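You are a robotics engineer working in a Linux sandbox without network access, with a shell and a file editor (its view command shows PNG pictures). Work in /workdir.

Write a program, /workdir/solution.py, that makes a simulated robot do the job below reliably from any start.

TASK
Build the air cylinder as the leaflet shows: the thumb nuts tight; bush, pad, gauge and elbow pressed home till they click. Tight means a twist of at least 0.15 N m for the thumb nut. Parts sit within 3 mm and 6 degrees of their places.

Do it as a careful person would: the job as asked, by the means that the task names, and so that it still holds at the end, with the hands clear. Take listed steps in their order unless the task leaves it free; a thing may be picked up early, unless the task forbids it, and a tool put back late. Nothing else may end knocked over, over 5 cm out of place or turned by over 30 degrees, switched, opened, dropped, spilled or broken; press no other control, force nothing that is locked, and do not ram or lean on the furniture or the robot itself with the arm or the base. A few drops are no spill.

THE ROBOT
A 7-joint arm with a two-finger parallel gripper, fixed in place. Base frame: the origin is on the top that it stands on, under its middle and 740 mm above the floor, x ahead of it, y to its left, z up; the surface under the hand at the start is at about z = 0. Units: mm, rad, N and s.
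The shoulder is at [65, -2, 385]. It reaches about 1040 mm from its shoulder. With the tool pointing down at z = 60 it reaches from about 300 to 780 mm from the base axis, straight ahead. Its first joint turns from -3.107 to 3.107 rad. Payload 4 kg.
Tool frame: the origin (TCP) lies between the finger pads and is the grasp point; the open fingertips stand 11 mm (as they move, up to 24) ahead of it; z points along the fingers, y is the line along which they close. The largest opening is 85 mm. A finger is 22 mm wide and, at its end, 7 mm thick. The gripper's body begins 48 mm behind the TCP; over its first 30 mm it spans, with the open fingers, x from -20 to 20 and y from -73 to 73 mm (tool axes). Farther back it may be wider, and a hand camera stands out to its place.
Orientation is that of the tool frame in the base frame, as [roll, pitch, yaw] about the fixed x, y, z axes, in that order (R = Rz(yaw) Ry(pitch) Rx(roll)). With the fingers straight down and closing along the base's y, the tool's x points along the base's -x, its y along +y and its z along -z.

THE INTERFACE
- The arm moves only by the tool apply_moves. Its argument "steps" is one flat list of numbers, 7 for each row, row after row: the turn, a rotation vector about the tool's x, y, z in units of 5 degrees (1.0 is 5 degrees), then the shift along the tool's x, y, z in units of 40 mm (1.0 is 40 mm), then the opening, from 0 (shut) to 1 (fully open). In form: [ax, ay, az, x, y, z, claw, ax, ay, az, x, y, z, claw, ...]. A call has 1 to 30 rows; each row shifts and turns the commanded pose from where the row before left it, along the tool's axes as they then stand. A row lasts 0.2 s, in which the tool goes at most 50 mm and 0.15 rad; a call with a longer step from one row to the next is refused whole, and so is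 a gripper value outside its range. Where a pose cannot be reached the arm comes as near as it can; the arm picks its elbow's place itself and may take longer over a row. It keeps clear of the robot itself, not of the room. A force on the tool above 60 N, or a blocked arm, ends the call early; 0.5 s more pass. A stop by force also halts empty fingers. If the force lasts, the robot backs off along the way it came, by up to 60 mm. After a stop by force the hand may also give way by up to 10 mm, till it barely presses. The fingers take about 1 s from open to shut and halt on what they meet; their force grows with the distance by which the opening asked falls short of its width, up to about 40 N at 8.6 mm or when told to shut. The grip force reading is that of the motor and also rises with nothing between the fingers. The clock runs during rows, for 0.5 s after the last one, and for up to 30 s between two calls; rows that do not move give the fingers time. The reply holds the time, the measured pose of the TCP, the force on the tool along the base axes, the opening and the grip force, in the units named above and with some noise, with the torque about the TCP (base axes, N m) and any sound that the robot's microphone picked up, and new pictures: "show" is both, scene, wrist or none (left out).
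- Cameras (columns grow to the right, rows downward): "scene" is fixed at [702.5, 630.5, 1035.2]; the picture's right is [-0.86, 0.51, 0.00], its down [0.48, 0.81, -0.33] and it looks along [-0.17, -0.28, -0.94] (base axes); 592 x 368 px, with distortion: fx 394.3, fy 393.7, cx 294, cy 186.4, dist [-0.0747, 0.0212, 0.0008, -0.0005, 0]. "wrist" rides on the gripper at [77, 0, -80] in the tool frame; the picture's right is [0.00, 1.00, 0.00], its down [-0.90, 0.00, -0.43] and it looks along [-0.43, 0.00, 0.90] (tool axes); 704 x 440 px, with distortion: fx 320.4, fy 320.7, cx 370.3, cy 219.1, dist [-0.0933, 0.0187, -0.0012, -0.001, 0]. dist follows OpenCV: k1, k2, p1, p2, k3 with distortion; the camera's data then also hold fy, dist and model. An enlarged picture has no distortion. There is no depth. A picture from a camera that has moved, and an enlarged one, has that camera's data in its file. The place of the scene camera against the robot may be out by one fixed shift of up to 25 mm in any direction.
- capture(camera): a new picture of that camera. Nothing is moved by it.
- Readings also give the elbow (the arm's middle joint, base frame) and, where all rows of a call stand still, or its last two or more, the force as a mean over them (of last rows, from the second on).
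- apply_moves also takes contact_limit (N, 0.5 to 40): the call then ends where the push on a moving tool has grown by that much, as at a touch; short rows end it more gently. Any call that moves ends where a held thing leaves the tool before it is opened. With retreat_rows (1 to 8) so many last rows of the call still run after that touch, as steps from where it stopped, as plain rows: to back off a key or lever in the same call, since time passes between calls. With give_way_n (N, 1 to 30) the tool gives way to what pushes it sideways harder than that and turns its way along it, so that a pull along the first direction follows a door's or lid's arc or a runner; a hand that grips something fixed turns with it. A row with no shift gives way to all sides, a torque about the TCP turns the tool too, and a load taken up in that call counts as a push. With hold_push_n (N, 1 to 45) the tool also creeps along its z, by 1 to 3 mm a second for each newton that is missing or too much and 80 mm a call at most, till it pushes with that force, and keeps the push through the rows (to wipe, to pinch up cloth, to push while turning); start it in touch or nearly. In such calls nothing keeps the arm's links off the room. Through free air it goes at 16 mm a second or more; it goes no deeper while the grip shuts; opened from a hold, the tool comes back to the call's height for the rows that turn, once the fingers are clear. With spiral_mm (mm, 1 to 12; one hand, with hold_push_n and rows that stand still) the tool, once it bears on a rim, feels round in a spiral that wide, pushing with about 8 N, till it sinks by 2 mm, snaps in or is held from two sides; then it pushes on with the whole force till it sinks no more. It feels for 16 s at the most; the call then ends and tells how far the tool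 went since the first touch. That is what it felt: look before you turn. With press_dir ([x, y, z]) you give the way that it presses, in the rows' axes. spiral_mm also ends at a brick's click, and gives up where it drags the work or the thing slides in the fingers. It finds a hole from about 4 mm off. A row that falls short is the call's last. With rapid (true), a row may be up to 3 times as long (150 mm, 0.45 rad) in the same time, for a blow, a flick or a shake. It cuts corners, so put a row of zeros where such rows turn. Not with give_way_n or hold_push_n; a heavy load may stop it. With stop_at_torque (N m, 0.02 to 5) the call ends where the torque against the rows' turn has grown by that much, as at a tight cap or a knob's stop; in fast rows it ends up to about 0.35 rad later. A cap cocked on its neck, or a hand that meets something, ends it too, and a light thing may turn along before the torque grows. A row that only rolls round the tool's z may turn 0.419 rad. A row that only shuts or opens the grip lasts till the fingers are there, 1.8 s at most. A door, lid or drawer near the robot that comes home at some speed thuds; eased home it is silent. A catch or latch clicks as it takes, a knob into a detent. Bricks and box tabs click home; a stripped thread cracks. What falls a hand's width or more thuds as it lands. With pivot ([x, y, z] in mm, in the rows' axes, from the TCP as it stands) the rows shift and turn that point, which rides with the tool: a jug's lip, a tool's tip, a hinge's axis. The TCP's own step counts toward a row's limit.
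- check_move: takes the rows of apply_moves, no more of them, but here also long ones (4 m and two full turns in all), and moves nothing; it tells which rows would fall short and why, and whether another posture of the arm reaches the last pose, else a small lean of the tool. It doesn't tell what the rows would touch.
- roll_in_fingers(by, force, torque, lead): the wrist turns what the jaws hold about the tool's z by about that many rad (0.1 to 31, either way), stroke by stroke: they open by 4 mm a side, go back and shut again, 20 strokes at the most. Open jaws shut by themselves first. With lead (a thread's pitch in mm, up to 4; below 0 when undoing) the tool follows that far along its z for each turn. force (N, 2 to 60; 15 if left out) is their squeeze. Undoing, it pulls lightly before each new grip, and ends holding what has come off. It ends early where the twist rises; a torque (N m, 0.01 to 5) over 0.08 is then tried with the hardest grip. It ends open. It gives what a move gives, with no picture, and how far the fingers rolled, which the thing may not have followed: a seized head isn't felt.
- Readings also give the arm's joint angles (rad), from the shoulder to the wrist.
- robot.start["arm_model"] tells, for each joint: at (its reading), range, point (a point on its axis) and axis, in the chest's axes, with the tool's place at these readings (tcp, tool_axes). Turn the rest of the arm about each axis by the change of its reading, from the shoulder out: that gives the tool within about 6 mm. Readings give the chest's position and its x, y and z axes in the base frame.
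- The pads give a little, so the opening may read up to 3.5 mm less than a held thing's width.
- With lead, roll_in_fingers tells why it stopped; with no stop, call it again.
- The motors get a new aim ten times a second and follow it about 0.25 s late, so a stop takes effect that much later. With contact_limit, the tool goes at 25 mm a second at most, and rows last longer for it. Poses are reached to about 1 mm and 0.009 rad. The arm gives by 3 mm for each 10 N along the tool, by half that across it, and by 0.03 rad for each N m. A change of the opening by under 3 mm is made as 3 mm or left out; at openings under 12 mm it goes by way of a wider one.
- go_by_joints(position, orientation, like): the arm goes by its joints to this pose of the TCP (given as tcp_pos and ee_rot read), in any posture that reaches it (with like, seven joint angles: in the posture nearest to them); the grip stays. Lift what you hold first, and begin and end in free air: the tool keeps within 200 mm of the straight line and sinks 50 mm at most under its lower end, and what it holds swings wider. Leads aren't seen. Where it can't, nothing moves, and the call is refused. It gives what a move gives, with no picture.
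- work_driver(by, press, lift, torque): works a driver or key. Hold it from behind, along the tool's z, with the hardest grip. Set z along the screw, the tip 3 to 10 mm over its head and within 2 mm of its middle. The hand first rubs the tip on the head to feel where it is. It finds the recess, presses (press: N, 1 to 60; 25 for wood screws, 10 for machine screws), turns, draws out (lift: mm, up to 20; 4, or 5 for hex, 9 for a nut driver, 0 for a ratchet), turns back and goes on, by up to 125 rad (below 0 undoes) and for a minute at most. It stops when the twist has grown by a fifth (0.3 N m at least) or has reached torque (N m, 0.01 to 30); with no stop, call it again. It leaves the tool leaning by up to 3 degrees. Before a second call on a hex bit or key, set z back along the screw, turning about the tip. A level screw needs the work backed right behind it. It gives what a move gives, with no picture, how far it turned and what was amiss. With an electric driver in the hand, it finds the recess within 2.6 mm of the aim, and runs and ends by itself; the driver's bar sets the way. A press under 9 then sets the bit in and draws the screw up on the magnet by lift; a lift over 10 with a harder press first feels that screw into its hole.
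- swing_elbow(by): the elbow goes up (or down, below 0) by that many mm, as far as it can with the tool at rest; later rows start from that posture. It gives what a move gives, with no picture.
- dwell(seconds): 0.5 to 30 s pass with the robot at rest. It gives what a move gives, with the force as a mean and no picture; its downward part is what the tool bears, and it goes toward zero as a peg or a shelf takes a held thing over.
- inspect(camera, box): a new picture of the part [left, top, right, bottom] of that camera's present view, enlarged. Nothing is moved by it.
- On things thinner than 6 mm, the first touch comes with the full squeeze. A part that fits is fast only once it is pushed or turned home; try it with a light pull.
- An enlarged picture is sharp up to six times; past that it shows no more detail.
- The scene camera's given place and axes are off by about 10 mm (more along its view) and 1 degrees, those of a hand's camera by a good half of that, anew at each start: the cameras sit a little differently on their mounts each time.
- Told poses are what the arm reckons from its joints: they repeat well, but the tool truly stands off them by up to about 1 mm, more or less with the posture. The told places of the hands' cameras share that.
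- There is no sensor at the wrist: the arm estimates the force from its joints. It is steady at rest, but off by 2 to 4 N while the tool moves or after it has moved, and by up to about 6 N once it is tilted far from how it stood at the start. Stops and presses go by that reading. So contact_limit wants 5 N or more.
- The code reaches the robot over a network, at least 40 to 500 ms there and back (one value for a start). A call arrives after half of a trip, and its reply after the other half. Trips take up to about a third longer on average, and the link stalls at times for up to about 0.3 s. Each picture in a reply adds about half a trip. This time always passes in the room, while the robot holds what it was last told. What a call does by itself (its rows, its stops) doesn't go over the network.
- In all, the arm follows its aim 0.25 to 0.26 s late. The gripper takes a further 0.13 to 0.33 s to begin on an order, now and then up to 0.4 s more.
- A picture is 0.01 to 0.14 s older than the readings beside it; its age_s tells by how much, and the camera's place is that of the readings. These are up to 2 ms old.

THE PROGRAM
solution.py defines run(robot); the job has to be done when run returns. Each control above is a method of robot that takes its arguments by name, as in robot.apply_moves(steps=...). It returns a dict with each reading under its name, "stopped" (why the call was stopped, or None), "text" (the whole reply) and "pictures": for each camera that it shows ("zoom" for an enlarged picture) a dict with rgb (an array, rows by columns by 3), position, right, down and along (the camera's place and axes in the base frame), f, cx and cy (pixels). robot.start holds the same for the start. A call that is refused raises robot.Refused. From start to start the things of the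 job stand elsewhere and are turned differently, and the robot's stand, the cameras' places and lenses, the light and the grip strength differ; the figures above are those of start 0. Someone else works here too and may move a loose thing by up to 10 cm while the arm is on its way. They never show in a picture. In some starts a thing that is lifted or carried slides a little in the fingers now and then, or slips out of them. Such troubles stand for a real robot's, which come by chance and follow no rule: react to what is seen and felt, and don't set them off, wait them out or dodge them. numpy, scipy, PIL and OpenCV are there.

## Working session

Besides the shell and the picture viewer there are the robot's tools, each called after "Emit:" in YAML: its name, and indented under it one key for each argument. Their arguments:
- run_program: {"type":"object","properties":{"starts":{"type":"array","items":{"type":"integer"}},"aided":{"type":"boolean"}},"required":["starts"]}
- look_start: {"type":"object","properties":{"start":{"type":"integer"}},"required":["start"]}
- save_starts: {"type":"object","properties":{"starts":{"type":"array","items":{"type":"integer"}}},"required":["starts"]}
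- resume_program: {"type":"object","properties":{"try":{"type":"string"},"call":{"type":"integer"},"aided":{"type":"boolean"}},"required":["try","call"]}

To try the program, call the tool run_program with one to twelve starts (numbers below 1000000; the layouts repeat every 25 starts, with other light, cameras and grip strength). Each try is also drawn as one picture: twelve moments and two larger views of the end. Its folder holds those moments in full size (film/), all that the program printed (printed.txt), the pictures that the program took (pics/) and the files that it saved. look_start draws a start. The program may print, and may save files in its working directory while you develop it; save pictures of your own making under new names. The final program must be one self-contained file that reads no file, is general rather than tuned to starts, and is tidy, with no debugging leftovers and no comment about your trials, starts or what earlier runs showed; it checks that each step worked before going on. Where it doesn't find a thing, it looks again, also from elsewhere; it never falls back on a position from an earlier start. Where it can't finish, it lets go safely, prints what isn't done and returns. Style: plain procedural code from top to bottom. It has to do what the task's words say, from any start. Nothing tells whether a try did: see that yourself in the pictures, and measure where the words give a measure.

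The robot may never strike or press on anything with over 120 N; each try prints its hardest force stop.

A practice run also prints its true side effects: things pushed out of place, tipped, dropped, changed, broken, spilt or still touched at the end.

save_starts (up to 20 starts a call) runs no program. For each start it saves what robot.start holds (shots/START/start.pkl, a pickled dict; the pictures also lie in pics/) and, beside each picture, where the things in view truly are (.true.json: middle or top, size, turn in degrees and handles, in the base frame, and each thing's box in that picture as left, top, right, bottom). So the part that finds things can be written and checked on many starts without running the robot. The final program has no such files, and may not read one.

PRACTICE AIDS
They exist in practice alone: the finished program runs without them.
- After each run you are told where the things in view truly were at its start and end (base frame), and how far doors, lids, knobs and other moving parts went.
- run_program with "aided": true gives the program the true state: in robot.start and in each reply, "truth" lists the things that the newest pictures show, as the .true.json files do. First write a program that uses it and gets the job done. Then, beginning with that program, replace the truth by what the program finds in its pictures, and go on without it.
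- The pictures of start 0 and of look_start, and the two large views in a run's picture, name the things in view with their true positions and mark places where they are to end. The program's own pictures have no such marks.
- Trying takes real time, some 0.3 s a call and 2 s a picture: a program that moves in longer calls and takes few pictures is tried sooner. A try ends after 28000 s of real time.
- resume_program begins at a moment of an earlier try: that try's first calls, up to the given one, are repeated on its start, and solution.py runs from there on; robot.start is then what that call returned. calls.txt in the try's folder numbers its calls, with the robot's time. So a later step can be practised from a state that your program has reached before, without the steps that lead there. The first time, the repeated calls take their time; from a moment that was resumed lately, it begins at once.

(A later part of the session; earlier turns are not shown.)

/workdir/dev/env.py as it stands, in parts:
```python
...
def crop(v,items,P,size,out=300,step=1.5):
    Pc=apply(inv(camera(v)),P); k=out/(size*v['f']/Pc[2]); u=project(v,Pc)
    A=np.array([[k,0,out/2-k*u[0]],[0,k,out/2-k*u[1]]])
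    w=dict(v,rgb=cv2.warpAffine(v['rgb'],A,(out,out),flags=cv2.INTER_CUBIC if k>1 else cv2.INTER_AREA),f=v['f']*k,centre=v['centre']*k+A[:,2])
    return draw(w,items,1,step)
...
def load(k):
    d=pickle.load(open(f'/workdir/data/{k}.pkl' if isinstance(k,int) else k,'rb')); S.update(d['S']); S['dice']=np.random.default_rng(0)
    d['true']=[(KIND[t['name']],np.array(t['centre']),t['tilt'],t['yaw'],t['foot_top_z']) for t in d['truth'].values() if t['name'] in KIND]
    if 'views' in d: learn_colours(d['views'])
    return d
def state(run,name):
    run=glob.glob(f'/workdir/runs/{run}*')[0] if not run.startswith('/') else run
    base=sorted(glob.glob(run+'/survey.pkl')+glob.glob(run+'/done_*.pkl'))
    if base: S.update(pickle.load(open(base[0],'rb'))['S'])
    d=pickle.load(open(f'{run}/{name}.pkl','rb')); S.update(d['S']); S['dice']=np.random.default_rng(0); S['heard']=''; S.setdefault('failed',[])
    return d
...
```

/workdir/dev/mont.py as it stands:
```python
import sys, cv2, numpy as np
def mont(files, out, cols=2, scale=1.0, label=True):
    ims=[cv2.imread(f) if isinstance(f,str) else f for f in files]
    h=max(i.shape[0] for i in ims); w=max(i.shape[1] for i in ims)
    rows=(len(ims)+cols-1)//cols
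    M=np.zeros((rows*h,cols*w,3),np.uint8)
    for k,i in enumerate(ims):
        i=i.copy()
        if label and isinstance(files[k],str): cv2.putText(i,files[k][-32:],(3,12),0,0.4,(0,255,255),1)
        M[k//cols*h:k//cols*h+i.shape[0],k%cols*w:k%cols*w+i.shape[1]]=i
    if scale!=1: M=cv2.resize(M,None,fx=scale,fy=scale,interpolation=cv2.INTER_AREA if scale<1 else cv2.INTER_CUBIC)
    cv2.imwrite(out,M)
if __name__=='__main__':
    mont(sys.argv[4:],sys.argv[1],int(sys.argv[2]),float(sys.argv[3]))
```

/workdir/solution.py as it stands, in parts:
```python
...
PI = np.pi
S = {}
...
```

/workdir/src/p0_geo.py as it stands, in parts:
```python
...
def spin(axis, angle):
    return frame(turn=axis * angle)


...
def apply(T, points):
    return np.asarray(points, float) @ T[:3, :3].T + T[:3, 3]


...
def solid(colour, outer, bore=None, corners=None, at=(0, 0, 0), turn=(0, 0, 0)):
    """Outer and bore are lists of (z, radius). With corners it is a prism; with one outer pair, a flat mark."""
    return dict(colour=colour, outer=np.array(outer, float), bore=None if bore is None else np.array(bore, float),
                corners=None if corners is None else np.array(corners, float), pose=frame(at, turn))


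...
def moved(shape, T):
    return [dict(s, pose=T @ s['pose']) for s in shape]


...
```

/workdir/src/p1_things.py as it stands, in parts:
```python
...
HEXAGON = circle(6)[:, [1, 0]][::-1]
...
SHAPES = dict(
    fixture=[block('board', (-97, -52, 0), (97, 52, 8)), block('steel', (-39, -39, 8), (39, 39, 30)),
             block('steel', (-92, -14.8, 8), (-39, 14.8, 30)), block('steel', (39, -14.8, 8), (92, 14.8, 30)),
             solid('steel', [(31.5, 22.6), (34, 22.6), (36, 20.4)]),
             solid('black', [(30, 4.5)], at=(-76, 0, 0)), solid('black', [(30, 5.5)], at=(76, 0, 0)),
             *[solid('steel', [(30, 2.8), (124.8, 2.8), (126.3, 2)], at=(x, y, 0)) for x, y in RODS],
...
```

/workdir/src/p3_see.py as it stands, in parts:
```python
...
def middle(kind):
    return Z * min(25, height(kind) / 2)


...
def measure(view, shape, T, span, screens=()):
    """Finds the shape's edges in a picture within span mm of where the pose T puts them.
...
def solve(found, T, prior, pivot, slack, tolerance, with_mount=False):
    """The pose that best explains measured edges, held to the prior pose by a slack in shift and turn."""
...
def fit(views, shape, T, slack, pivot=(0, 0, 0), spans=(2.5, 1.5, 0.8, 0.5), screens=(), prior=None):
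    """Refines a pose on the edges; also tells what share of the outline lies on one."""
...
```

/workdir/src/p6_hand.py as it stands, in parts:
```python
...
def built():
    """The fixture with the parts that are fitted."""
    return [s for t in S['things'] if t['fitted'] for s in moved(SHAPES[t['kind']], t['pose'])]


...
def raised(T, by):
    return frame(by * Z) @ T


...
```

Emit:
run_program:
  starts: [0,2,3,5,9,10,11,13,17,19]
  aided: true

```text
start 0: the program ran to its end; ended at 381 s after 153 calls; force stops 0; side effects: none; picture: runs/029_start0/film.png
truly, at the start (base frame, mm): clear barrel middle [521.0, 133.0, 35.0], turned -90.0 degrees; piston middle [798.0, 55.0, 66.0], turned -43.0 degrees; stop tube middle [876.0, 296.0, 10.0], turned 59.0 degrees; bumper ring middle [557.0, 364.0, 5.0], turned 72.0 degrees; return spring middle [696.0, 105.0, 31.0], turned -17.0 degrees; front cap middle [450.0, 405.0, 17.0], turned -122.0 degrees; thumb nut middle [532.0, 498.0, 11.0], turned -58.0 degrees; thumb nut middle [584.0, 414.0, 11.0], turned 93.0 degrees; thumb nut middle [382.0, 203.0, 20.0], turned -153.0 degrees; thumb nut middle [447.0, 147.0, 11.0], turned -96.0 degrees; guide bush middle [454.0, 207.0, 13.0], turned 7.0 degrees; rod pad middle [272.0, 97.0, 10.0], turned 77.0 degrees; small gauge middle [243.0, 315.0, 26.0], turned -80.0 degrees; port elbow middle [367.0, 111.0, 9.0], turned -49.0 degrees; nut board middle [308.0, 263.0, 11.0], turned 180.0 degrees
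truly, at the end (base frame, mm): clear barrel middle [521.0, 133.0, 35.0], turned -90.0 degrees; piston middle [798.0, 55.0, 66.0], turned -43.0 degrees; stop tube middle [876.0, 296.0, 10.0], turned 59.0 degrees; bumper ring middle [557.0, 364.0, 5.0], turned 72.0 degrees; return spring middle [696.0, 105.0, 31.0], turned -17.0 degrees; front cap middle [450.0, 405.0, 17.0], turned -122.0 degrees; thumb nut middle [532.0, 498.0, 11.0], turned -58.0 degrees; thumb nut middle [584.0, 414.0, 11.0], turned 93.0 degrees; thumb nut middle [382.0, 203.0, 20.0], turned -153.0 degrees; thumb nut middle [447.0, 147.0, 11.0], turned -96.0 degrees; guide bush middle [454.0, 207.0, 13.0], turned 7.0 degrees; rod pad middle [272.0, 97.0, 10.0], turned 77.0 degrees; small gauge middle [606.0, 273.0, 37.0], turned -141.0 degrees; port elbow middle [454.0, 278.0, 39.0], turned -179.0 degrees; nut board middle [308.0, 263.0, 11.0], turned -180.0 degrees; air cylinder leaflet middle [524.0, -42.0, 133.0], turned -180.0 degrees
The air cylinder is built.

start 2: the program ran to its end; ended at 359 s after 180 calls; force stops 0; side effects: none; picture: runs/029_start2/film.png
truly, at the start (base frame, mm): clear barrel middle [503.0, 32.0, 35.0], turned -96.0 degrees; piston middle [635.0, 248.0, 66.0], turned -49.0 degrees; stop tube middle [536.0, 270.0, 10.0], turned 8.0 degrees; bumper ring middle [464.0, 100.0, 5.0], turned -31.0 degrees; return spring middle [859.0, 243.0, 31.0], turned 125.0 degrees; front cap middle [210.0, -8.0, 18.0], turned -5.0 degrees; thumb nut middle [475.0, 209.0, 19.0], turned -41.0 degrees; thumb nut middle [372.0, 153.0, 20.0], turned -51.0 degrees; thumb nut middle [575.0, 318.0, 11.0], turned 101.0 degrees; thumb nut middle [604.0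, 73.0, 11.0], turned -9.0 degrees; guide bush middle [867.0, 57.0, 13.0], turned 131.0 degrees; rod pad middle [235.0, 356.0, 10.0], turned -79.0 degrees; small gauge middle [465.0, 286.0, 17.0], turned 143.0 degrees; port elbow middle [308.0, 300.0, 9.0], turned 45.0 degrees
truly, at the end (base frame, mm): clear barrel middle [503.0, 32.0, 35.0], turned -96.0 degrees; piston middle [635.0, 248.0, 66.0], turned -49.0 degrees; stop tube middle [536.0, 270.0, 10.0], turned 8.0 degrees; bumper ring middle [464.0, 100.0, 5.0], turned -31.0 degrees; return spring middle [859.0, 243.0, 31.0], turned 125.0 degrees; front cap middle [210.0, -8.0, 18.0], turned -5.0 degrees; thumb nut middle [475.0, 209.0, 19.0], turned -41.0 degrees; thumb nut middle [372.0, 153.0, 20.0], turned -51.0 degrees; thumb nut middle [575.0, 318.0, 11.0], turned 101.0 degrees; thumb nut middle [604.0, 73.0, 11.0], turned -9.0 degrees; guide bush middle [867.0, 57.0, 13.0], turned 131.0 degrees; rod pad middle [235.0, 356.0, 10.0], turned -79.0 degrees; small gauge middle [606.0, 173.0, 37.0], turned 98.0 degrees; port elbow middle [454.0, 178.0, 39.0], turned -179.0 degrees; nut board middle [295.0, 132.0, 11.0], turned -162.0 degrees; air cylinder leaflet middle [547.0, -131.0, 133.0], turned 179.0 degrees
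The air cylinder is built.

start 3: the program ran to its end; ended at 850 s after 459 calls; force stops 0; side effects: none; picture: runs/029_start3/film.png
truly, at the start (base frame, mm): clear barrel middle [322.0, -164.0, 44.0], turned 158.0 degrees; piston middle [503.0, 21.0, 66.0], turned -49.0 degrees; stop tube middle [686.0, -106.0, 10.0], turned -84.0 degrees; bumper ring middle [462.0, 193.0, 5.0], turned 177.0 degrees; return spring middle [672.0, -173.0, 22.0], turned 20.0 degrees; front cap middle [631.0, -364.0, 28.0], turned -37.0 degrees; thumb nut middle [473.0, -182.0, 11.0], turned -59.0 degrees; thumb nut middle [445.0, -289.0, 11.0], turned 126.0 degrees; thumb nut middle [585.0, -435.0, 11.0], turned -103.0 degrees; thumb nut middle [688.0, -296.0, 20.0], turned -164.0 degrees; guide bush middle [465.0, 5.0, 13.0], turned 84.0 degrees; rod pad middle [591.0, -513.0, 10.0], turned 68.0 degrees; small gauge middle [857.0, -358.0, 17.0], turned 142.0 degrees; port elbow middle [841.0, -226.0, 19.0], turned 131.0 degrees; air cylinder leaflet middle [753.0, 81.0, 133.0], turned -46.0 degrees; piston board middle [327.0, -75.0, 14.0], turned -59.0 degrees
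truly, at the end (base frame, mm): clear barrel middle [322.0, -164.0, 44.0], turned 158.0 degrees; piston middle [503.0, 21.0, 66.0], turned -49.0 degrees; stop tube middle [254.0, -382.0, 10.0], turned -131.0 degrees; bumper ring middle [462.0, 193.0, 5.0], turned 177.0 degrees; return spring middle [380.0, -402.0, 22.0], turned -3.0 degrees; front cap middle [631.0, -364.0, 28.0], turned -37.0 degrees; thumb nut middle [473.0, -182.0, 11.0], turned -59.0 degrees; thumb nut middle [445.0, -289.0, 11.0], turned 126.0 degrees; thumb nut middle [585.0, -435.0, 11.0], turned -103.0 degrees; thumb nut middle [688.0, -296.0, 20.0], turned -164.0 degrees; guide bush middle [465.0, 5.0, 13.0], turned 84.0 degrees; rod pad middle [591.0, -513.0, 10.0], turned 68.0 degrees; small gauge middle [510.0, -118.0, 37.0], turned -62.0 degrees; port elbow middle [628.0, -265.0, 9.0], turned 123.0 degrees; nut board middle [727.0, -321.0, 11.0], turned -45.0 degrees; piston board middle [327.0, -75.0, 14.0], turned -59.0 degrees
Trying again: the gauge slipped out of the fingers.
Trying again: the elbow slipped out of the fingers.
Trying again: the elbow slipped out of the fingers.
Trying again: the elbow slipped out of the fingers.
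Trying again: the elbow slipped out of the fingers.
Stopped: the elbow would not go into its place.
Not done: elbow.

start 5: the program ran to its end; ended at 738 s after 406 calls; force stops 0; side effects: none; picture: runs/029_start5/film.png
truly, at the start (base frame, mm): clear barrel middle [188.0, 376.0, 44.0], turned -22.0 degrees; piston middle [417.0, 135.0, 66.0], turned 33.0 degrees; stop tube middle [248.0, 417.0, 19.0], turned -7.0 degrees; bumper ring middle [450.0, 435.0, 5.0], turned -19.0 degrees; return spring middle [563.0, 131.0, 22.0], turned -15.0 degrees; front cap middle [668.0, 401.0, 26.0], turned 72.0 degrees; thumb nut middle [867.0, 190.0, 11.0], turned 51.0 degrees; thumb nut middle [466.0, 305.0, 19.0], turned 88.0 degrees; thumb nut middle [639.0, 297.0, 11.0], turned 87.0 degrees; thumb nut middle [822.0, 439.0, 11.0], turned -172.0 degrees; guide bush middle [177.0, 301.0, 13.0], turned 14.0 degrees; rod pad middle [692.0, 262.0, 19.0], turned 102.0 degrees; small gauge middle [548.0, 163.0, 17.0], turned 113.0 degrees; port elbow middle [510.0, 437.0, 19.0], turned 89.0 degrees; piston board middle [283.0, 324.0, 14.0], turned 8.0 degrees; air cylinder leaflet middle [492.0, 578.0, 133.0], turned -2.0 degrees
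truly, at the end (base frame, mm): clear barrel middle [188.0, 376.0, 44.0], turned -22.0 degrees; piston middle [417.0, 135.0, 66.0], turned 33.0 degrees; stop tube middle [248.0, 417.0, 19.0], turned -7.0 degrees; bumper ring middle [450.0, 435.0, 5.0], turned -19.0 degrees; return spring middle [566.0, 126.0, 22.0], turned -16.0 degrees; front cap middle [668.0, 401.0, 26.0], turned 72.0 degrees; thumb nut middle [867.0, 190.0, 11.0], turned 51.0 degrees; thumb nut middle [466.0, 305.0, 19.0], turned 88.0 degrees; thumb nut middle [639.0, 297.0, 11.0], turned 87.0 degrees; thumb nut middle [822.0, 439.0, 11.0], turned -172.0 degrees; guide bush middle [177.0, 301.0, 13.0], turned 14.0 degrees; rod pad middle [692.0, 262.0, 19.0], turned 102.0 degrees; small gauge middle [444.0, 277.0, 37.0], turned -20.0 degrees; port elbow middle [564.0, -25.0, 9.0], turned -164.0 degrees; nut board middle [742.0, 287.0, 11.0], turned 0.0 degrees
Trying again: the elbow slipped out of the fingers.
Trying again: the elbow slipped out of the fingers.
Trying again: the elbow slipped out of the fingers.
Stopped: the elbow would not go into its place.
Not done: elbow.

start 9: the program ran to its end; ended at 584 s after 237 calls; force stops 0; side effects: none; picture: runs/029_start9/film.png
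truly, at the start (base frame, mm): clear barrel middle [606.0, -7.0, 35.0], turned 53.0 degrees; piston middle [474.0, 74.0, 66.0], turned -21.0 degrees; stop tube middle [300.0, 20.0, 19.0], turned -98.0 degrees; bumper ring middle [510.0, -287.0, 5.0], turned 177.0 degrees; return spring middle [439.0, -194.0, 22.0], turned -1.0 degrees; front cap middle [912.0, -233.0, 18.0], turned -12.0 degrees; thumb nut middle [716.0, -511.0, 11.0], turned -30.0 degrees; thumb nut middle [465.0, -245.0, 11.0], turned -159.0 degrees; thumb nut middle [607.0, -93.0, 11.0], turned -16.0 degrees; thumb nut middle [649.0, -220.0, 19.0], turned 117.0 degrees; guide bush middle [330.0, 66.0, 22.0], turned -21.0 degrees; rod pad middle [673.0, -288.0, 19.0], turned -138.0 degrees; small gauge middle [688.0, -172.0, 17.0], turned -163.0 degrees; port elbow middle [573.0, -444.0, 19.0], turned -143.0 degrees; piston board middle [332.0, -55.0, 14.0], turned -33.0 degrees
truly, at the end (base frame, mm): clear barrel middle [606.0, -7.0, 35.0], turned 53.0 degrees; piston middle [474.0, 74.0, 66.0], turned -21.0 degrees; stop tube middle [300.0, 20.0, 19.0], turned -98.0 degrees; bumper ring middle [510.0, -287.0, 5.0], turned 177.0 degrees; return spring middle [439.0, -194.0, 22.0], turned -1.0 degrees; front cap middle [912.0, -233.0, 18.0], turned -12.0 degrees; thumb nut middle [716.0, -511.0, 11.0], turned -30.0 degrees; thumb nut middle [465.0, -245.0, 11.0], turned -159.0 degrees; thumb nut middle [607.0, -93.0, 11.0], turned -16.0 degrees; thumb nut middle [649.0, -220.0, 19.0], turned 117.0 degrees; guide bush middle [330.0, 66.0, 22.0], turned -21.0 degrees; rod pad middle [673.0, -288.0, 19.0], turned -138.0 degrees; small gauge middle [510.0, -118.0, 37.0], turned 2.0 degrees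; port elbow middle [361.0, -411.0, 9.0], turned -34.0 degrees; piston board middle [332.0, -55.0, 14.0], turned -33.0 degrees
Stopped: the elbow would not go into its place.
Not done: elbow.

start 10: the program ran to its end; ended at 434 s after 184 calls; force stops 0; side effects: none; picture: runs/029_start10/film.png
truly, at the start (base frame, mm): clear barrel middle [39.0, 400.0, 40.0], turned -125.0 degrees; piston middle [285.0, 400.0, 66.0], turned 137.0 degrees; stop tube middle [213.0, 58.0, 10.0], turned -109.0 degrees; bumper ring middle [160.0, 224.0, 14.0], turned 155.0 degrees; return spring middle [297.0, 171.0, 22.0], turned -135.0 degrees; front cap middle [453.0, 133.0, 17.0], turned 93.0 degrees; thumb nut middle [357.0, 400.0, 11.0], turned 66.0 degrees; thumb nut middle [547.0, 477.0, 11.0], turned 53.0 degrees; thumb nut middle [357.0, 353.0, 11.0], turned 21.0 degrees; thumb nut middle [342.0, 193.0, 11.0], turned 87.0 degrees; guide bush middle [157.0, 384.0, 22.0], turned 128.0 degrees; rod pad middle [607.0, 217.0, 19.0], turned -91.0 degrees; small gauge middle [429.0, 402.0, 17.0], turned -150.0 degrees; port elbow middle [302.0, 242.0, 17.0], turned 82.0 degrees; piston board middle [141.0, 293.0, 14.0], turned -1.0 degrees; air cylinder leaflet middle [296.0, 577.0, 133.0], turned 5.0 degrees
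truly, at the end (base frame, mm): clear barrel middle [39.0, 400.0, 40.0], turned -125.0 degrees; piston middle [285.0, 400.0, 66.0], turned 137.0 degrees; stop tube middle [213.0, 58.0, 10.0], turned -109.0 degrees; bumper ring middle [160.0, 224.0, 14.0], turned 155.0 degrees; return spring middle [297.0, 171.0, 22.0], turned -135.0 degrees; front cap middle [453.0, 133.0, 17.0], turned 93.0 degrees; thumb nut middle [357.0, 400.0, 11.0], turned 66.0 degrees; thumb nut middle [547.0, 477.0, 11.0], turned 53.0 degrees; thumb nut middle [357.0, 353.0, 11.0], turned 21.0 degrees; thumb nut middle [342.0, 193.0, 11.0], turned 87.0 degrees; guide bush middle [157.0, 384.0, 22.0], turned 128.0 degrees; rod pad middle [607.0, 217.0, 19.0], turned -91.0 degrees; small gauge middle [294.0, 277.0, 37.0], turned -29.0 degrees; port elbow middle [446.0, 271.0, 39.0], turned -2.0 degrees; nut board middle [606.0, 282.0, 11.0], turned -6.0 degrees; air cylinder leaflet middle [296.0, 577.0, 133.0], turned 5.0 degrees
Trying again: there is no way to put the part down.
The air cylinder is built.

start 11: the program ran to its end; ended at 468 s after 207 calls; force stops 0; side effects: none; picture: runs/029_start11/film.png
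truly, at the start (base frame, mm): clear barrel middle [137.0, 543.0, 35.0], turned 41.0 degrees; piston middle [227.0, 147.0, 75.0], turned -45.0 degrees; stop tube middle [295.0, 441.0, 10.0], turned 65.0 degrees; bumper ring middle [197.0, 377.0, 10.0], turned -165.0 degrees; return spring middle [501.0, 316.0, 30.0], turned -11.0 degrees; front cap middle [563.0, 12.0, 17.0], turned -106.0 degrees; thumb nut middle [382.0, 120.0, 11.0], turned 180.0 degrees; thumb nut middle [673.0, 233.0, 20.0], turned -54.0 degrees; thumb nut middle [665.0, 277.0, 20.0], turned 165.0 degrees; thumb nut middle [451.0, 440.0, 11.0], turned 92.0 degrees; guide bush middle [495.0, 177.0, 13.0], turned -174.0 degrees; rod pad middle [506.0, 104.0, 10.0], turned 67.0 degrees; small gauge middle [394.0, 164.0, 17.0], turned -57.0 degrees; port elbow middle [774.0, 268.0, 9.0], turned 178.0 degrees; air cylinder leaflet middle [411.0, 582.0, 133.0], turned 0.0 degrees; nut board middle [633.0, 299.0, 11.0], turned 2.0 degrees
truly, at the end (base frame, mm): clear barrel middle [137.0, 543.0, 35.0], turned 41.0 degrees; piston middle [227.0, 147.0, 75.0], turned -45.0 degrees; stop tube middle [295.0, 441.0, 10.0], turned 65.0 degrees; bumper ring middle [197.0, 377.0, 10.0], turned -165.0 degrees; return spring middle [501.0, 316.0, 30.0], turned -11.0 degrees; front cap middle [563.0, 12.0, 17.0], turned -106.0 degrees; thumb nut middle [382.0, 120.0, 11.0], turned 180.0 degrees; thumb nut middle [673.0, 233.0, 20.0], turned -54.0 degrees; thumb nut middle [665.0, 277.0, 20.0], turned 165.0 degrees; thumb nut middle [451.0, 440.0, 11.0], turned 92.0 degrees; guide bush middle [495.0, 177.0, 13.0], turned -174.0 degrees; rod pad middle [506.0, 104.0, 10.0], turned 67.0 degrees; small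 gauge middle [344.0, 277.0, 37.0], turned 132.0 degrees; port elbow middle [496.0, 271.0, 39.0], turned 0.0 degrees; nut board middle [633.0, 299.0, 11.0], turned 2.0 degrees; air cylinder leaflet middle [411.0, 582.0, 133.0], turned 0.0 degrees
The air cylinder is built.

start 13: the program ran to its end; ended at 423 s after 198 calls; force stops 0; side effects: none; picture: runs/029_start13/film.png
truly, at the start (base frame, mm): clear barrel middle [65.0, -256.0, 35.0], turned 12.0 degrees; piston middle [465.0, -154.0, 66.0], turned -105.0 degrees; stop tube middle [376.0, -407.0, 10.0], turned -166.0 degrees; bumper ring middle [424.0, -375.0, 5.0], turned -2.0 degrees; return spring middle [156.0, -470.0, 22.0], turned 35.0 degrees; front cap middle [339.0, -605.0, 26.0], turned -32.0 degrees; thumb nut middle [179.0, -555.0, 11.0], turned -67.0 degrees; thumb nut middle [269.0, -826.0, 11.0], turned -170.0 degrees; thumb nut middle [382.0, -473.0, 11.0], turned -82.0 degrees; thumb nut middle [126.0, -719.0, 11.0], turned -166.0 degrees; guide bush middle [167.0, -411.0, 13.0], turned -87.0 degrees; rod pad middle [147.0, -819.0, 10.0], turned 77.0 degrees; small gauge middle [401.0, -744.0, 26.0], turned 38.0 degrees; port elbow middle [242.0, -409.0, 17.0], turned -115.0 degrees
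truly, at the end (base frame, mm): clear barrel middle [65.0, -256.0, 35.0], turned 12.0 degrees; piston middle [465.0, -154.0, 66.0], turned -105.0 degrees; stop tube middle [376.0, -407.0, 10.0], turned -166.0 degrees; bumper ring middle [424.0, -375.0, 5.0], turned -2.0 degrees; return spring middle [156.0, -470.0, 22.0], turned 35.0 degrees; front cap middle [339.0, -605.0, 26.0], turned -32.0 degrees; thumb nut middle [179.0, -555.0, 11.0], turned -67.0 degrees; thumb nut middle [269.0, -826.0, 11.0], turned -170.0 degrees; thumb nut middle [382.0, -473.0, 11.0], turned -82.0 degrees; thumb nut middle [126.0, -719.0, 11.0], turned -166.0 degrees; guide bush middle [42.0, -537.0, 13.0], turned -103.0 degrees; rod pad middle [147.0, -819.0, 10.0], turned 77.0 degrees; small gauge middle [277.0, -394.0, 37.0], turned 10.0 degrees; port elbow middle [242.0, -409.0, 17.0], turned -115.0 degrees; nut board middle [287.0, -692.0, 11.0], turned -90.0 degrees; piston board middle [287.0, -248.0, 14.0], turned -90.0 degrees
Stopped: no elbow was found within reach.
Not done: elbow.

start 17: the program ran to its end; ended at 1 s after 1 calls; force stops 0; side effects: none; picture: runs/029_start17/film.png
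truly, at the start (base frame, mm): clear barrel middle [306.0, 210.0, 41.0], turned -50.0 degrees; piston middle [136.0, 476.0, 66.0], turned -47.0 degrees; stop tube middle [513.0, 152.0, 10.0], turned 68.0 degrees; bumper ring middle [474.0, 244.0, 13.0], turned -29.0 degrees; return spring middle [83.0, 379.0, 22.0], turned 163.0 degrees; front cap middle [524.0, 357.0, 18.0], turned -5.0 degrees; thumb nut middle [495.0, 434.0, 11.0], turned -11.0 degrees; thumb nut middle [425.0, 367.0, 11.0], turned 112.0 degrees; thumb nut middle [385.0, 225.0, 19.0], turned 62.0 degrees; thumb nut middle [689.0, 431.0, 11.0], turned -111.0 degrees; guide bush middle [277.0, 354.0, 22.0], turned -15.0 degrees; rod pad middle [441.0, 162.0, 10.0], turned 164.0 degrees; small gauge middle [683.0, 376.0, 26.0], turned -64.0 degrees; port elbow middle [748.0, 392.0, 9.0], turned 9.0 degrees
truly, at the end (base frame, mm): clear barrel middle [306.0, 210.0, 41.0], turned -50.0 degrees; piston middle [136.0, 476.0, 66.0], turned -47.0 degrees; stop tube middle [513.0, 152.0, 10.0], turned 68.0 degrees; bumper ring middle [474.0, 244.0, 13.0], turned -29.0 degrees; return spring middle [83.0, 379.0, 22.0], turned 163.0 degrees; front cap middle [524.0, 357.0, 18.0], turned -5.0 degrees; thumb nut middle [495.0, 434.0, 11.0], turned -11.0 degrees; thumb nut middle [425.0, 367.0, 11.0], turned 112.0 degrees; thumb nut middle [385.0, 225.0, 19.0], turned 62.0 degrees; thumb nut middle [689.0, 431.0, 11.0], turned -111.0 degrees; guide bush middle [277.0, 354.0, 22.0], turned -15.0 degrees; rod pad middle [441.0, 162.0, 10.0], turned 164.0 degrees; small gauge middle [683.0, 376.0, 26.0], turned -64.0 degrees; port elbow middle [748.0, 392.0, 9.0], turned 9.0 degrees
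Stopped: the fixture was not found.
Not done: barrel, piston, tube, ring, spring, cap, nut, nut, nut, nut, bush, pad, gauge, elbow, tightening the thumb nuts.

start 19: the program ran to its end; ended at 716 s after 373 calls; force stops 0; side effects: none; picture: runs/029_start19/film.png
truly, at the start (base frame, mm): clear barrel middle [348.0, 91.0, 44.0], turned 85.0 degrees; piston middle [482.0, 306.0, 66.0], turned -65.0 degrees; stop tube middle [315.0, 478.0, 10.0], turned -147.0 degrees; bumper ring middle [583.0, 317.0, 5.0], turned 12.0 degrees; return spring middle [554.0, 61.0, 22.0], turned 95.0 degrees; front cap middle [697.0, 275.0, 26.0], turned -76.0 degrees; thumb nut middle [881.0, 66.0, 11.0], turned 79.0 degrees; thumb nut middle [564.0, 116.0, 11.0], turned -134.0 degrees; thumb nut middle [476.0, 101.0, 11.0], turned -173.0 degrees; thumb nut middle [821.0, 354.0, 20.0], turned -136.0 degrees; guide bush middle [656.0, 182.0, 21.0], turned -129.0 degrees; rod pad middle [596.0, 371.0, 10.0], turned 131.0 degrees; small gauge middle [713.0, 105.0, 17.0], turned -70.0 degrees; port elbow middle [508.0, 198.0, 17.0], turned 33.0 degrees; piston board middle [319.0, 190.0, 14.0], turned 11.0 degrees
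truly, at the end (base frame, mm): clear barrel middle [348.0, 91.0, 44.0], turned 85.0 degrees; piston middle [482.0, 306.0, 66.0], turned -65.0 degrees; stop tube middle [315.0, 478.0, 10.0], turned -147.0 degrees; bumper ring middle [583.0, 317.0, 5.0], turned 12.0 degrees; return spring middle [554.0, 61.0, 22.0], turned 95.0 degrees; front cap middle [697.0, 275.0, 26.0], turned -76.0 degrees; thumb nut middle [881.0, 66.0, 11.0], turned 79.0 degrees; thumb nut middle [564.0, 116.0, 11.0], turned -134.0 degrees; thumb nut middle [476.0, 101.0, 11.0], turned -173.0 degrees; thumb nut middle [821.0, 354.0, 20.0], turned -136.0 degrees; guide bush middle [656.0, 182.0, 21.0], turned -129.0 degrees; rod pad middle [596.0, 371.0, 10.0], turned 131.0 degrees; small gauge middle [494.0, 227.0, 37.0], turned 23.0 degrees; port elbow middle [651.0, 228.0, 40.0], turned 105.0 degrees; nut board middle [792.0, 237.0, 11.0], turned 0.0 degrees; air cylinder leaflet middle [570.0, 532.0, 133.0], turned 0.0 degrees
Trying again: the elbow slipped out of the fingers.
Trying again: the arm met something on its way.
Stopped: the elbow would not go into its place.
Not done: elbow.
```

```bash
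cd /workdir; grep -hE "pressed|spiral|check " runs/029*/log.txt | sed -E 's/tcp_pos.*mean force/F/; s/torque.*finger_force: [0-9.]+//' | cut -c1-150 | head -24; echo; el(){ f=runs/029_start$1/log.txt; n=$(grep -n "locate elbow" $f | head -1 | cut -d: -f1); tail -n +$n $f | grep -vE "no route|drift|lined|^ +(File|[a-z~])" | sed -E 's/; the commanded.*//; s/ low .*//' | cut -c1-125 | head -$2; }; el 3 44
```

```text
[81 217s] pressed [ 0.3 -0.  -2.2] F: [-16.37, -7.41, 35.54]  heard: snap
[87 228s] check gauge 2 1.69 [-0.1  0.1  1.4] [0.5 0.1 1.4]
[138 346s] spiral to 21.21 off [-1.   0.3] F: [-1.13, 0.48, 7.42]  the tool went since the first touch: [-2.7, 0.0, -10.3] heard: snap stopped in row 
[147 366s] pressed [-0.6  0.4 -0.9] F: [-10.3, -5.58, 37.66] 
[153 380s] check elbow 2 1.51 [ 0.2 -0.  -0.4] [ 0.  -0.4  2.1]
[141 358s] pressed [-0.3 -0.4 -0.9] F: [-6.61, -1.84, 38.33]  heard: snap
[147 368s] check gauge 2 1.83 [-0.   0.1  1.9] [-0.   0.3 -3.4]
[174 414s] check elbow 2 1.33 [-0.3 -0.4 -0.5] [-1.9  0.3 -2. ]
[178 425s] pressed [ 1.1  0.5 -2.3] F: [-9.54, -4.77, 37.52]  heard: snap
[184 434s] check elbow 2 1.31 [ 0.  -0.7  1. ] [-1.9  0.2 -2.7]
[107 278s] spiral to 31.25 off [-0.5  0.4] F: [-1.83, 3.04, 7.84]  the tool went since the first touch: [-0.6, 0.2, -0.2]
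[116 303s] spiral to 31.12 off [ 0.3 -1.2] F: [-2.19, 2.97, 7.78]  the tool went since the first touch: [0.0, -0.8, -0.1]
[124 317s] spiral to 21.85 off [-3.6 -0.1] F: [-1.45, 2.42, 7.16]  the tool went since the first touch: [-4.7, -0.8, -8.8] stopped in row 3: it sank a
[133 334s] pressed [-0.2  0.2 -1.4] F: [-5.58, -5.72, 37.88]  heard: snap
[140 346s] check gauge 2 1.77 [-0.2 -0.5  1.3] [0.1 0.3 1.5]
[195 445s] check elbow 2 1.23 [ 0.2 -1.1  0. ] [-3.  -0.   0.8]
[201 460s] pressed [ 1.3  0.2 -1.7] F: [-9.76, -4.54, 36.77]  heard: snap
[207 468s] check elbow 2 1.21 [ 0.3 -1.1  1.4] [-2.9  0.3 -0.1]
[93 209s] pressed [ 0.  -0.4 -2.4] F: [-5.06, 8.51, 37.5]  heard: snap
[99 220s] check gauge 2 1.87 [ 0.  -0.1  1. ] [-0.   0.6  6.7]
[109 257s] spiral to 21.31 off [ 2.1 -0.9] F: [-0.84, -1.21, 5.64]  the tool went since the first touch: [1.1, 0.3, -8.7] stopped in row 3: it sank an
[118 274s] pressed [ 0.5  1.1 -2.5] F: [-10.6, -4.38, 37.02]  heard: snap
[124 285s] check gauge 2 1.86 [-0.1 -0.2  1.1] [0.1 0.4 5.6]
[82 184s] spiral to 20.66 off [-2.2  0.1] F: [-0.61, -0.29, 7.75]  the tool went since the first touch: [-2.8, 0.5, -8.7] stopped in row 3: it sank an

[118 249s] locate elbow 107.00 [1.49, 1.48, 1.09, 1.08]
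[118 249s]   at [ 845.4 -222.9   37.2] tilt 178.85
[118 249s] plan bench 3.44 [30, 30]
[120 258s] pick elbow agree 0.72 merit 0.48 shift [ 0.4  0.2 -0.3] open 24
[123 264s] gripped 9.90 of 10 off [-0.1 -0.4 -0.8] 32.00
[128 274s] load elbow 0.76 0.62 shift [-0.9 -0.3  2. ] turn [0.1 1.3 0. ] w 9.90
[140 292s] locate elbow 107.00 [1.41, 1.4, 1.19, 1.11]
[140 292s]   at [ 399.  -398.9   36.5] tilt 176.21
[140 292s] plan bench 4.51 [30, 56]
[142 297s] pick elbow agree 0.61 merit 0.48 shift [-0.9  0.5  0.1] open 24
[145 301s] gripped 16.30 of 10 off [-0.2 -1.2  0.2] 31.60
[151 309s] locate elbow 107.00 [1.38, 1.38, 1.2, 1.07]
[151 309s]   at [ 398.7 -397.9   36.8] tilt 176.35
[151 309s] plan bench 5.69 [29, 59]
[153 313s] pick elbow agree 0.62 merit 0.61 shift [0.2 0.5 0.3] open 24
[156 318s] gripped 9.90 of 10 off [-0.1 -0.1  0. ] 32.10
[160 326s] load elbow 0.64 0.52 shift [-1.   0.2 -1.1] turn [-0.   0.5  0. ] w 9.90
[171 343s] locate elbow 107.00 [1.28, 1.21, 0.91, 0.83]
[171 343s]   at [ 347.  -404.4   10.1] tilt 91.34
[171 343s] plan bench 1.62 [11, 4]
[173 346s] pick elbow agree 0.68 merit 0.71 shift [ 0.   0.4 -0.3] open 51
[176 351s] gripped 37.10 of 37 off [ 0.   0.6 -0.3] 31.70
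[181 356s] load elbow 0.72 0.71 shift [ 1.8 -0.4 -3.8] turn [-0.4  3.2 -0.1] w 37.10
[191 369s] locate elbow 107.00 [1.35, 1.34, 1.1, 0.97]
[191 369s]   at [ 345.  -405.1   10.6] tilt 91.19
[191 369s] plan port 11.42 [33, 60]
[193 373s] pick elbow agree 0.67 merit 0.60 shift [1.5 0.6 0.3] open 42
[196 377s] gripped 26.50 of 28 off [ 0.9  0.  -0.7] 32.00
[201 388s] load elbow 0.68 0.71 shift [-2.6  0.2  1.9] turn [-0.2 -1.3  0.2] w 26.50
[203 390s] lowered to 28.39 of 19 off [-0.8  0.5] F [-0.2  0.8  0.9]
[206 392s] load elbow 0.75 0.78 shift [-0.2  0.   0.1] turn [-0.1  0.   0.1] w 26.50
[210 396s]   < apply_moves stopped in row 4: the held thing left the tool
[211 400s] TROUBLE the elbow slipped out of the fingers
[216 411s] locate elbow 107.00 []
[220 416s] locate elbow 340 [1.09]
[220 416s]   at [675.4 -96.7  10.5] tilt 95.13
[224 424s] locate elbow 107.00 [1.3, 1.29, 1.13, 0.98]
[224 424s]   at [674.9 -96.7  10.6] tilt 94.51
[229 433s] locate spring 111.60 [1.75, 1.75, 1.72]
[229 433s]   at [ 672.6 -173.4    0.7] tilt 1.25
[231 436s] pick spring agree 0.84 merit 0.84 shift [-0.6  0.5 -0.6] open 46.60
[234 442s] gripped 32.00 of 32.60 off [-0.4  0.1 -1.2] 31.50
[238 450s] load spring 0.72 0.72 shift [-0.3 -0.2  0.1] turn [ 0.1 -0.2 -0. ] w 32.00
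[249 468s] locate tube 90.00 [1.98, 1.95, 1.92]
```

```bash
cd /workdir; ls runs/029*/check_elbow* | tr '\n' ' '; cat > dev/k6.py <<'E'
exec(open('/workdir/dev/env.py').read())
rows=[]
for run,name in (('029_start0','check_elbow153'),('029_start10','check_elbow184'),('029_start11','check_elbow207')):
    d=state(run,name); seat=d['seat']; ims=[]
    T,a=fit(d['views'],SHAPES['elbow'],seat,(1,1,2,.02,.02,.08),middle('elbow'),screens=built())
    for v in d['views']:
        P=apply(T,(0,-4,22)); ims+=[crop(v,[],P,55,330),crop(v,[(SHAPES['elbow'],T)],P,55,330,1)]
    rows.append(np.hstack(ims))
cv2.imwrite('/tmp/f.png',np.vstack(rows))
E
python3 dev/k6.py; cat dev/j2.py; python3 -c "
import json,glob
for f in glob.glob('/workdir/shots/0/pics/*scene.true.json'):
    d=json.load(open(f)); print([t for t in (d if isinstance(d,list) else d.get('things',[])) if 'elbow' in t['name'] or 'gauge' in t['name']])"
```

```text
runs/029_start0/check_elbow153.pkl runs/029_start10/check_elbow174.pkl runs/029_start10/check_elbow184.pkl runs/029_start11/check_elbow195.pkl runs/029_start11/check_elbow207.pkl runs/029_start2/check_elbow180.pkl exec(open('/workdir/dev/env.py').read())
state('021_start4','survey')
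N=dict(
 tube=[solid('blue', [(0, 11), (1.5, 12.5), (18.5, 12.5), (20, 11)], [(0, 8), (1.5, 6.5), (18.5, 6.5), (20, 8)])],
 ring=[solid('orange', [(0, 10.3), (1.2, 11.5), (8.8, 11.5), (10, 10.3)], [(0, 7.7), (1.2, 6.5), (8.8, 6.5), (10, 7.7)])],
 nut=[solid('brass', [(0, 6.5),(0.5,7), (9, 7)], [(0, 4.5), (1.2, 3.3), (9, 3.3)]),
      solid('brass', [(9, 11), (20, 11),(21,10)], [(9, 3.3), (21, 3.3)])],
 bush=[solid('brass', [(0, 8), (1, 9), (16, 9)], [(0, 7.5), (1, 6.5), (16, 6.5)]),
          solid('brass', [(16, 13), (17,14),(24, 14),(25,13)], [(16, 6.5), (25, 6.5)])],
 pad=SHAPES['pad'],
 gauge=[solid('brass', [(0, 3), (1, 4), (11, 4)]), solid('brass', [(11, 1), (17.5, 1)], corners=8 * HEXAGON),
           solid('black', [(18, 17),(19,18), (33.7, 18)]), solid('white', [(33.7, 16.5), (34, 16.5)])],
 spring=SHAPES['spring'],cap=SHAPES['cap'],barrel=SHAPES['barrel'])
extra=dict(tube='locate107',ring='locate133',spring='locate159',nut='locate210',barrel='locate53')
for kind in sys.argv[1:]:
    d=state('023_start4','locate_'+kind); views=d['views']; T=d['pose']
    if kind in extra: views=views+state('021_start4',extra[kind])['views']
    shape=N[kind]
    T,a=fit(views,shape,T,(3,3,3,.1,.1,.1),middle(kind))
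    T=frame(T[:3,3]*[1,1,0]+Z*(8 if kind=='bush' else 0),Z*heading(T[:3,0]))
    rings=[(s,k,i) for s in shape if s['corners'] is None and not s['pose'][:2,3].any() for k in ('outer','bore') if s[k] is not None for i in range(len(s[k]))]
    init=np.array([s[k][i] for s,k,i in rings]); off=np.zeros((len(views),3))
    for it,span in enumerate((1,0.7,0.5,0.4,0.3,0.3)):
        n=2*len(rings)+3*len(views); H=np.zeros((n,n)); g=np.zeros(n)
        cur=np.array([s[k][i] for s,k,i in rings])
        H[np.arange(n),np.arange(n)]=np.r_[[1/.7**2]*2*len(rings),[1/.7**2,1/.7**2,1/.25**2]*len(views)]
        g=H@np.r_[(cur-init).ravel(),off.ravel()]; cnt=np.zeros(len(rings))
        for j,v in enumerate(views):
            U=frame(off[j])@T
            m=measure(v,shape,U,span)
            if not m: continue
            P=m['points']; eye=camera(v); miss=(m['planes']*apply(inv(eye)@U,P)).sum(1); Nn=m['planes']@eye[:3,:3].T; Nl=Nn@U[:3,:3]
            zr=np.c_[P[:,2],np.hypot(P[:,0],P[:,1])]; dist=np.linalg.norm(zr[:,None]-cur,axis=2); w_=dist.argmin(1); on=dist.min(1)<1e-3
            J=np.zeros((len(P),n)); rad=(Nl[:,:2]*unit(P[:,:2])).sum(1)
            for q in range(len(P)):
                if on[q]: J[q,2*w_[q]]=Nl[q,2]; J[q,2*w_[q]+1]=rad[q]
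                else:
                    c=[r for r in range(len(rings)) if abs(cur[r,1]-zr[q,1])<.3]
                    for r in c: J[q,2*r+1]=rad[q]/len(c)
            J[:,2*len(rings)+3*j:2*len(rings)+3*j+3]=Nn
            w=m['weights']/0.1**2/5/(1+(miss/(0.7*span))**2)**2
            np.add.at(cnt,w_[on],m['weights'][on]*(abs(miss[on])<.15))
            H+=J.T@(J*w[:,None]); g+=J.T@(w*miss)
        x=-np.linalg.solve(H,g)
        for r,(s,k,i) in enumerate(rings): s[k][i]+=x[2*r:2*r+2]
        off+=x[2*len(rings):].reshape(-1,3)
    print(kind,len(views),'off',off.mean(0),off.std(0))
    print('  ',' '.join(f"{k[0]}({s[k][i][0]:.2f},{s[k][i][1]:.2f})n{cnt[r]:.0f}" for r,(s,k,i) in enumerate(rings)))
[{'name': 'small gauge', 'centre': [243.0, 315.0, 26.0], 'size': [36.0, 36.0, 34.0], 'yaw': -80.0, 'tilt': 0, 'foot_top_z': [9.0, 43.0], 'box': [371, 116, 385, 130]}, {'name': 'port elbow', 'centre': [367.0, 111.0, 9.0], 'size': [19.0, 27.0, 37.0], 'yaw': -49.0, 'tilt': 94, 'foot_top_z': [-3.0, 21.0], 'box': [294, 87, 307, 99]}]
```

View /tmp/f.png

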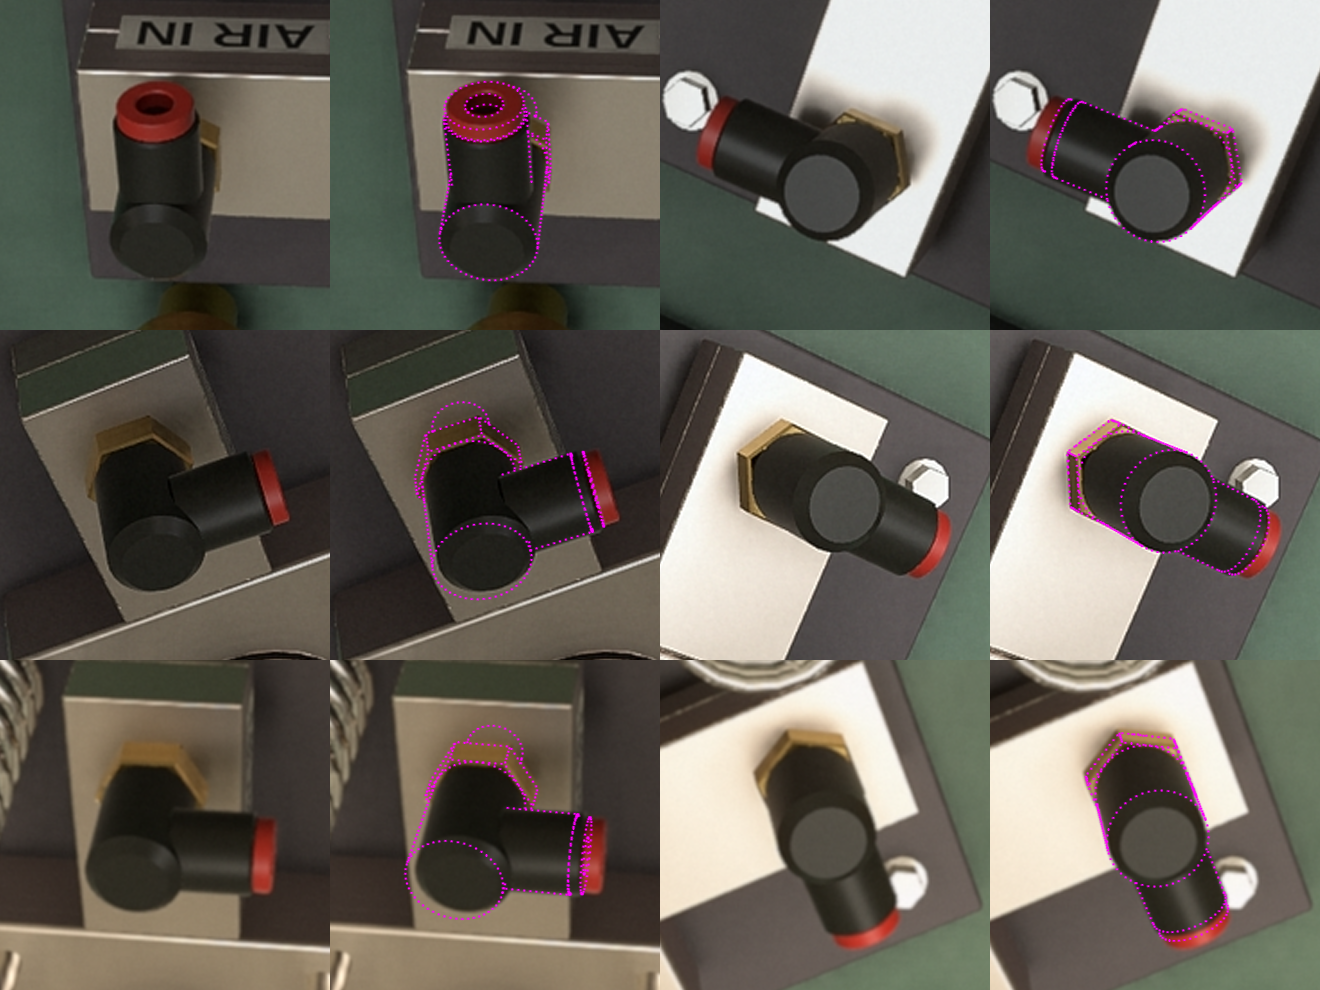

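```bash
cd /workdir; cat > dev/k7.py <<'E'
exec(open('/workdir/dev/env.py').read())
cv2.setNumThreads(1)
kind=sys.argv[1]
if kind=='elbow':
    p=dict(ch=1,sr=5,sl=10,ht=15.5,hr=9.3,br=8,cz=35,tz=37,tr=6,oz=27.7,orad=6.5,ol=19,cr=6,ce=22,bo=3)
    def make(p):
        F=dict(at=(0,0,p['oz']),turn=(PI/2,0,0))
        return [solid('brass',[(0,p['sr']-p['ch']),(p['ch'],p['sr']),(p['sl'],p['sr'])]),solid('brass',[(p['sl'],1),(p['ht'],1)],corners=p['hr']*HEXAGON),
         solid('black',[(p['ht'],p['br']),(p['cz'],p['br']),(p['tz'],p['tr'])]),solid('black',[(0,p['orad']),(p['ol'],p['orad'])],**F),
         solid('red',[(p['ol'],p['cr']),(p['ce'],p['cr'])],[(p['ol'],p['bo']),(p['ce'],p['bo'])],**F)]
else:
    p=dict(ch=1,sr=4,sl=10,ht=17.5,hr=8,cb=18.8,cr=18,cz=33,tz=34,fr=16.5)
    def make(p):
        return [solid('brass',[(0,p['sr']-p['ch']),(p['ch'],p['sr']),(p['sl'],p['sr'])]),solid('brass',[(p['sl'],1),(p['ht'],1)],corners=p['hr']*HEXAGON),
         solid('black',[(p['cb'],p['cr']),(p['cz'],p['cr'])]),solid('white',[(p['cz'],p['fr']),(p['tz'],p['fr'])])]
sets=[]; rng=np.random.default_rng(1)
for pat,n in ((f'check_{kind}*',5),('locate*',12),('load*',8)):
    fs=glob.glob(f'runs/029*/{pat}.pkl'); rng.shuffle(fs); c=0
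    for f in fs:
        d=pickle.load(open(f,'rb'))
        if d['kind']!=kind or not d['views'] or c>=n: continue
        S.update(d['S']); scr=()
        if pat[0]=='c': T=raised(d['seat'],1); scr=moved(SHAPES['fixture'],S['fixture'])
        elif pat=='load*': T=d['views'][0]['tool']@d['found']
        else:
            if not d['found'] or d['views'][0]['scale']<2.5: continue
            s,T=max(d['found'],key=lambda f:f[0])
            if s<1.2: continue
        sets.append([d['views'],S['mount'],T,scr]); c+=1
def score(p,update=False):
    sh=make(p); tot=[]
    for st in sets:
        views,S['mount'],T,scr=st
        if update:
            if kind=='gauge': T=max((fit(views,sh,T@spin(Z,a),(2,2,2,.1,.1,.1),middle(kind),(1,.5),scr) for a in np.arange(4)*PI/12),key=lambda f:f[1])[0]
            T=st[2]=fit(views,sh,T,(2,2,2,.1,.1,.1),middle(kind),screens=scr)[0]
        found=[m for m in (measure(v,sh,T,.6,scr) for v in views) if m]
        solve(found,T,T,middle(kind),(1,1,1,.05,.05,.05),.3)
        tot.append(np.concatenate([m['weights']*np.exp(-(m['miss']/.25)**2) for m in found]).mean())
    return np.mean(tot)
print(len(sets))
for step in (.6,.4,.25,.15):
    best=score(p,True)
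    for k in p:
        for sg in (1,-1):
            moved_=False
            while True:
                q=dict(p); q[k]+=sg*step
                s=score(q)
                if s>best+1e-4: best,p,moved_=s,q,True
                else: break
            if moved_: break
    print(f'{best:.3f}',{k:round(float(v),2) for k,v in p.items()},flush=True)
print('seated',[ (st[2][2,3]).round(1) for st in sets if len(st[3])])
E
(python3 dev/k7.py elbow > /tmp/e.txt & python3 dev/k7.py gauge > /tmp/g.txt; wait); cat /tmp/e.txt /tmp/g.txt
```

```text
25
0.557 {'ch': 1.0, 'sr': 5.0, 'sl': 10.0, 'ht': 16.1, 'hr': 9.3, 'br': 8.0, 'cz': 35.0, 'tz': 37.0, 'tr': 6.0, 'oz': 27.7, 'orad': 6.5, 'ol': 19.0, 'cr': 6.0, 'ce': 22.0, 'bo': 3.0}
0.573 {'ch': 1.0, 'sr': 5.0, 'sl': 10.0, 'ht': 16.1, 'hr': 9.3, 'br': 8.0, 'cz': 35.0, 'tz': 37.0, 'tr': 6.0, 'oz': 28.1, 'orad': 6.5, 'ol': 19.4, 'cr': 6.0, 'ce': 22.0, 'bo': 3.0}
0.594 {'ch': 1.25, 'sr': 5.0, 'sl': 10.0, 'ht': 16.1, 'hr': 9.3, 'br': 8.0, 'cz': 35.0, 'tz': 37.0, 'tr': 6.0, 'oz': 28.1, 'orad': 6.5, 'ol': 19.4, 'cr': 6.0, 'ce': 22.0, 'bo': 2.75}
0.603 {'ch': 1.25, 'sr': 5.0, 'sl': 10.0, 'ht': 16.1, 'hr': 9.3, 'br': 8.0, 'cz': 35.0, 'tz': 37.0, 'tr': 6.0, 'oz': 28.1, 'orad': 6.5, 'ol': 19.25, 'cr': 5.85, 'ce': 21.85, 'bo': 2.75}
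seated [np.float64(21.5), np.float64(20.6), np.float64(20.6), np.float64(21.7), np.float64(20.3)]
25
0.573 {'ch': 1.0, 'sr': 4.0, 'sl': 10.0, 'ht': 17.5, 'hr': 8.6, 'cb': 19.4, 'cr': 18.0, 'cz': 33.0, 'tz': 34.0, 'fr': 16.5}
0.580 {'ch': 1.0, 'sr': 4.0, 'sl': 10.4, 'ht': 17.5, 'hr': 8.6, 'cb': 19.4, 'cr': 18.0, 'cz': 33.0, 'tz': 34.0, 'fr': 16.5}
0.587 {'ch': 1.25, 'sr': 4.0, 'sl': 10.4, 'ht': 17.5, 'hr': 8.6, 'cb': 19.4, 'cr': 18.0, 'cz': 33.0, 'tz': 34.25, 'fr': 16.5}
0.581 {'ch': 1.25, 'sr': 3.85, 'sl': 10.4, 'ht': 17.5, 'hr': 8.6, 'cb': 19.4, 'cr': 18.0, 'cz': 33.0, 'tz': 34.25, 'fr': 16.5}
seated [np.float64(19.7), np.float64(20.4), np.float64(20.7), np.float64(20.0), np.float64(20.4)]
```

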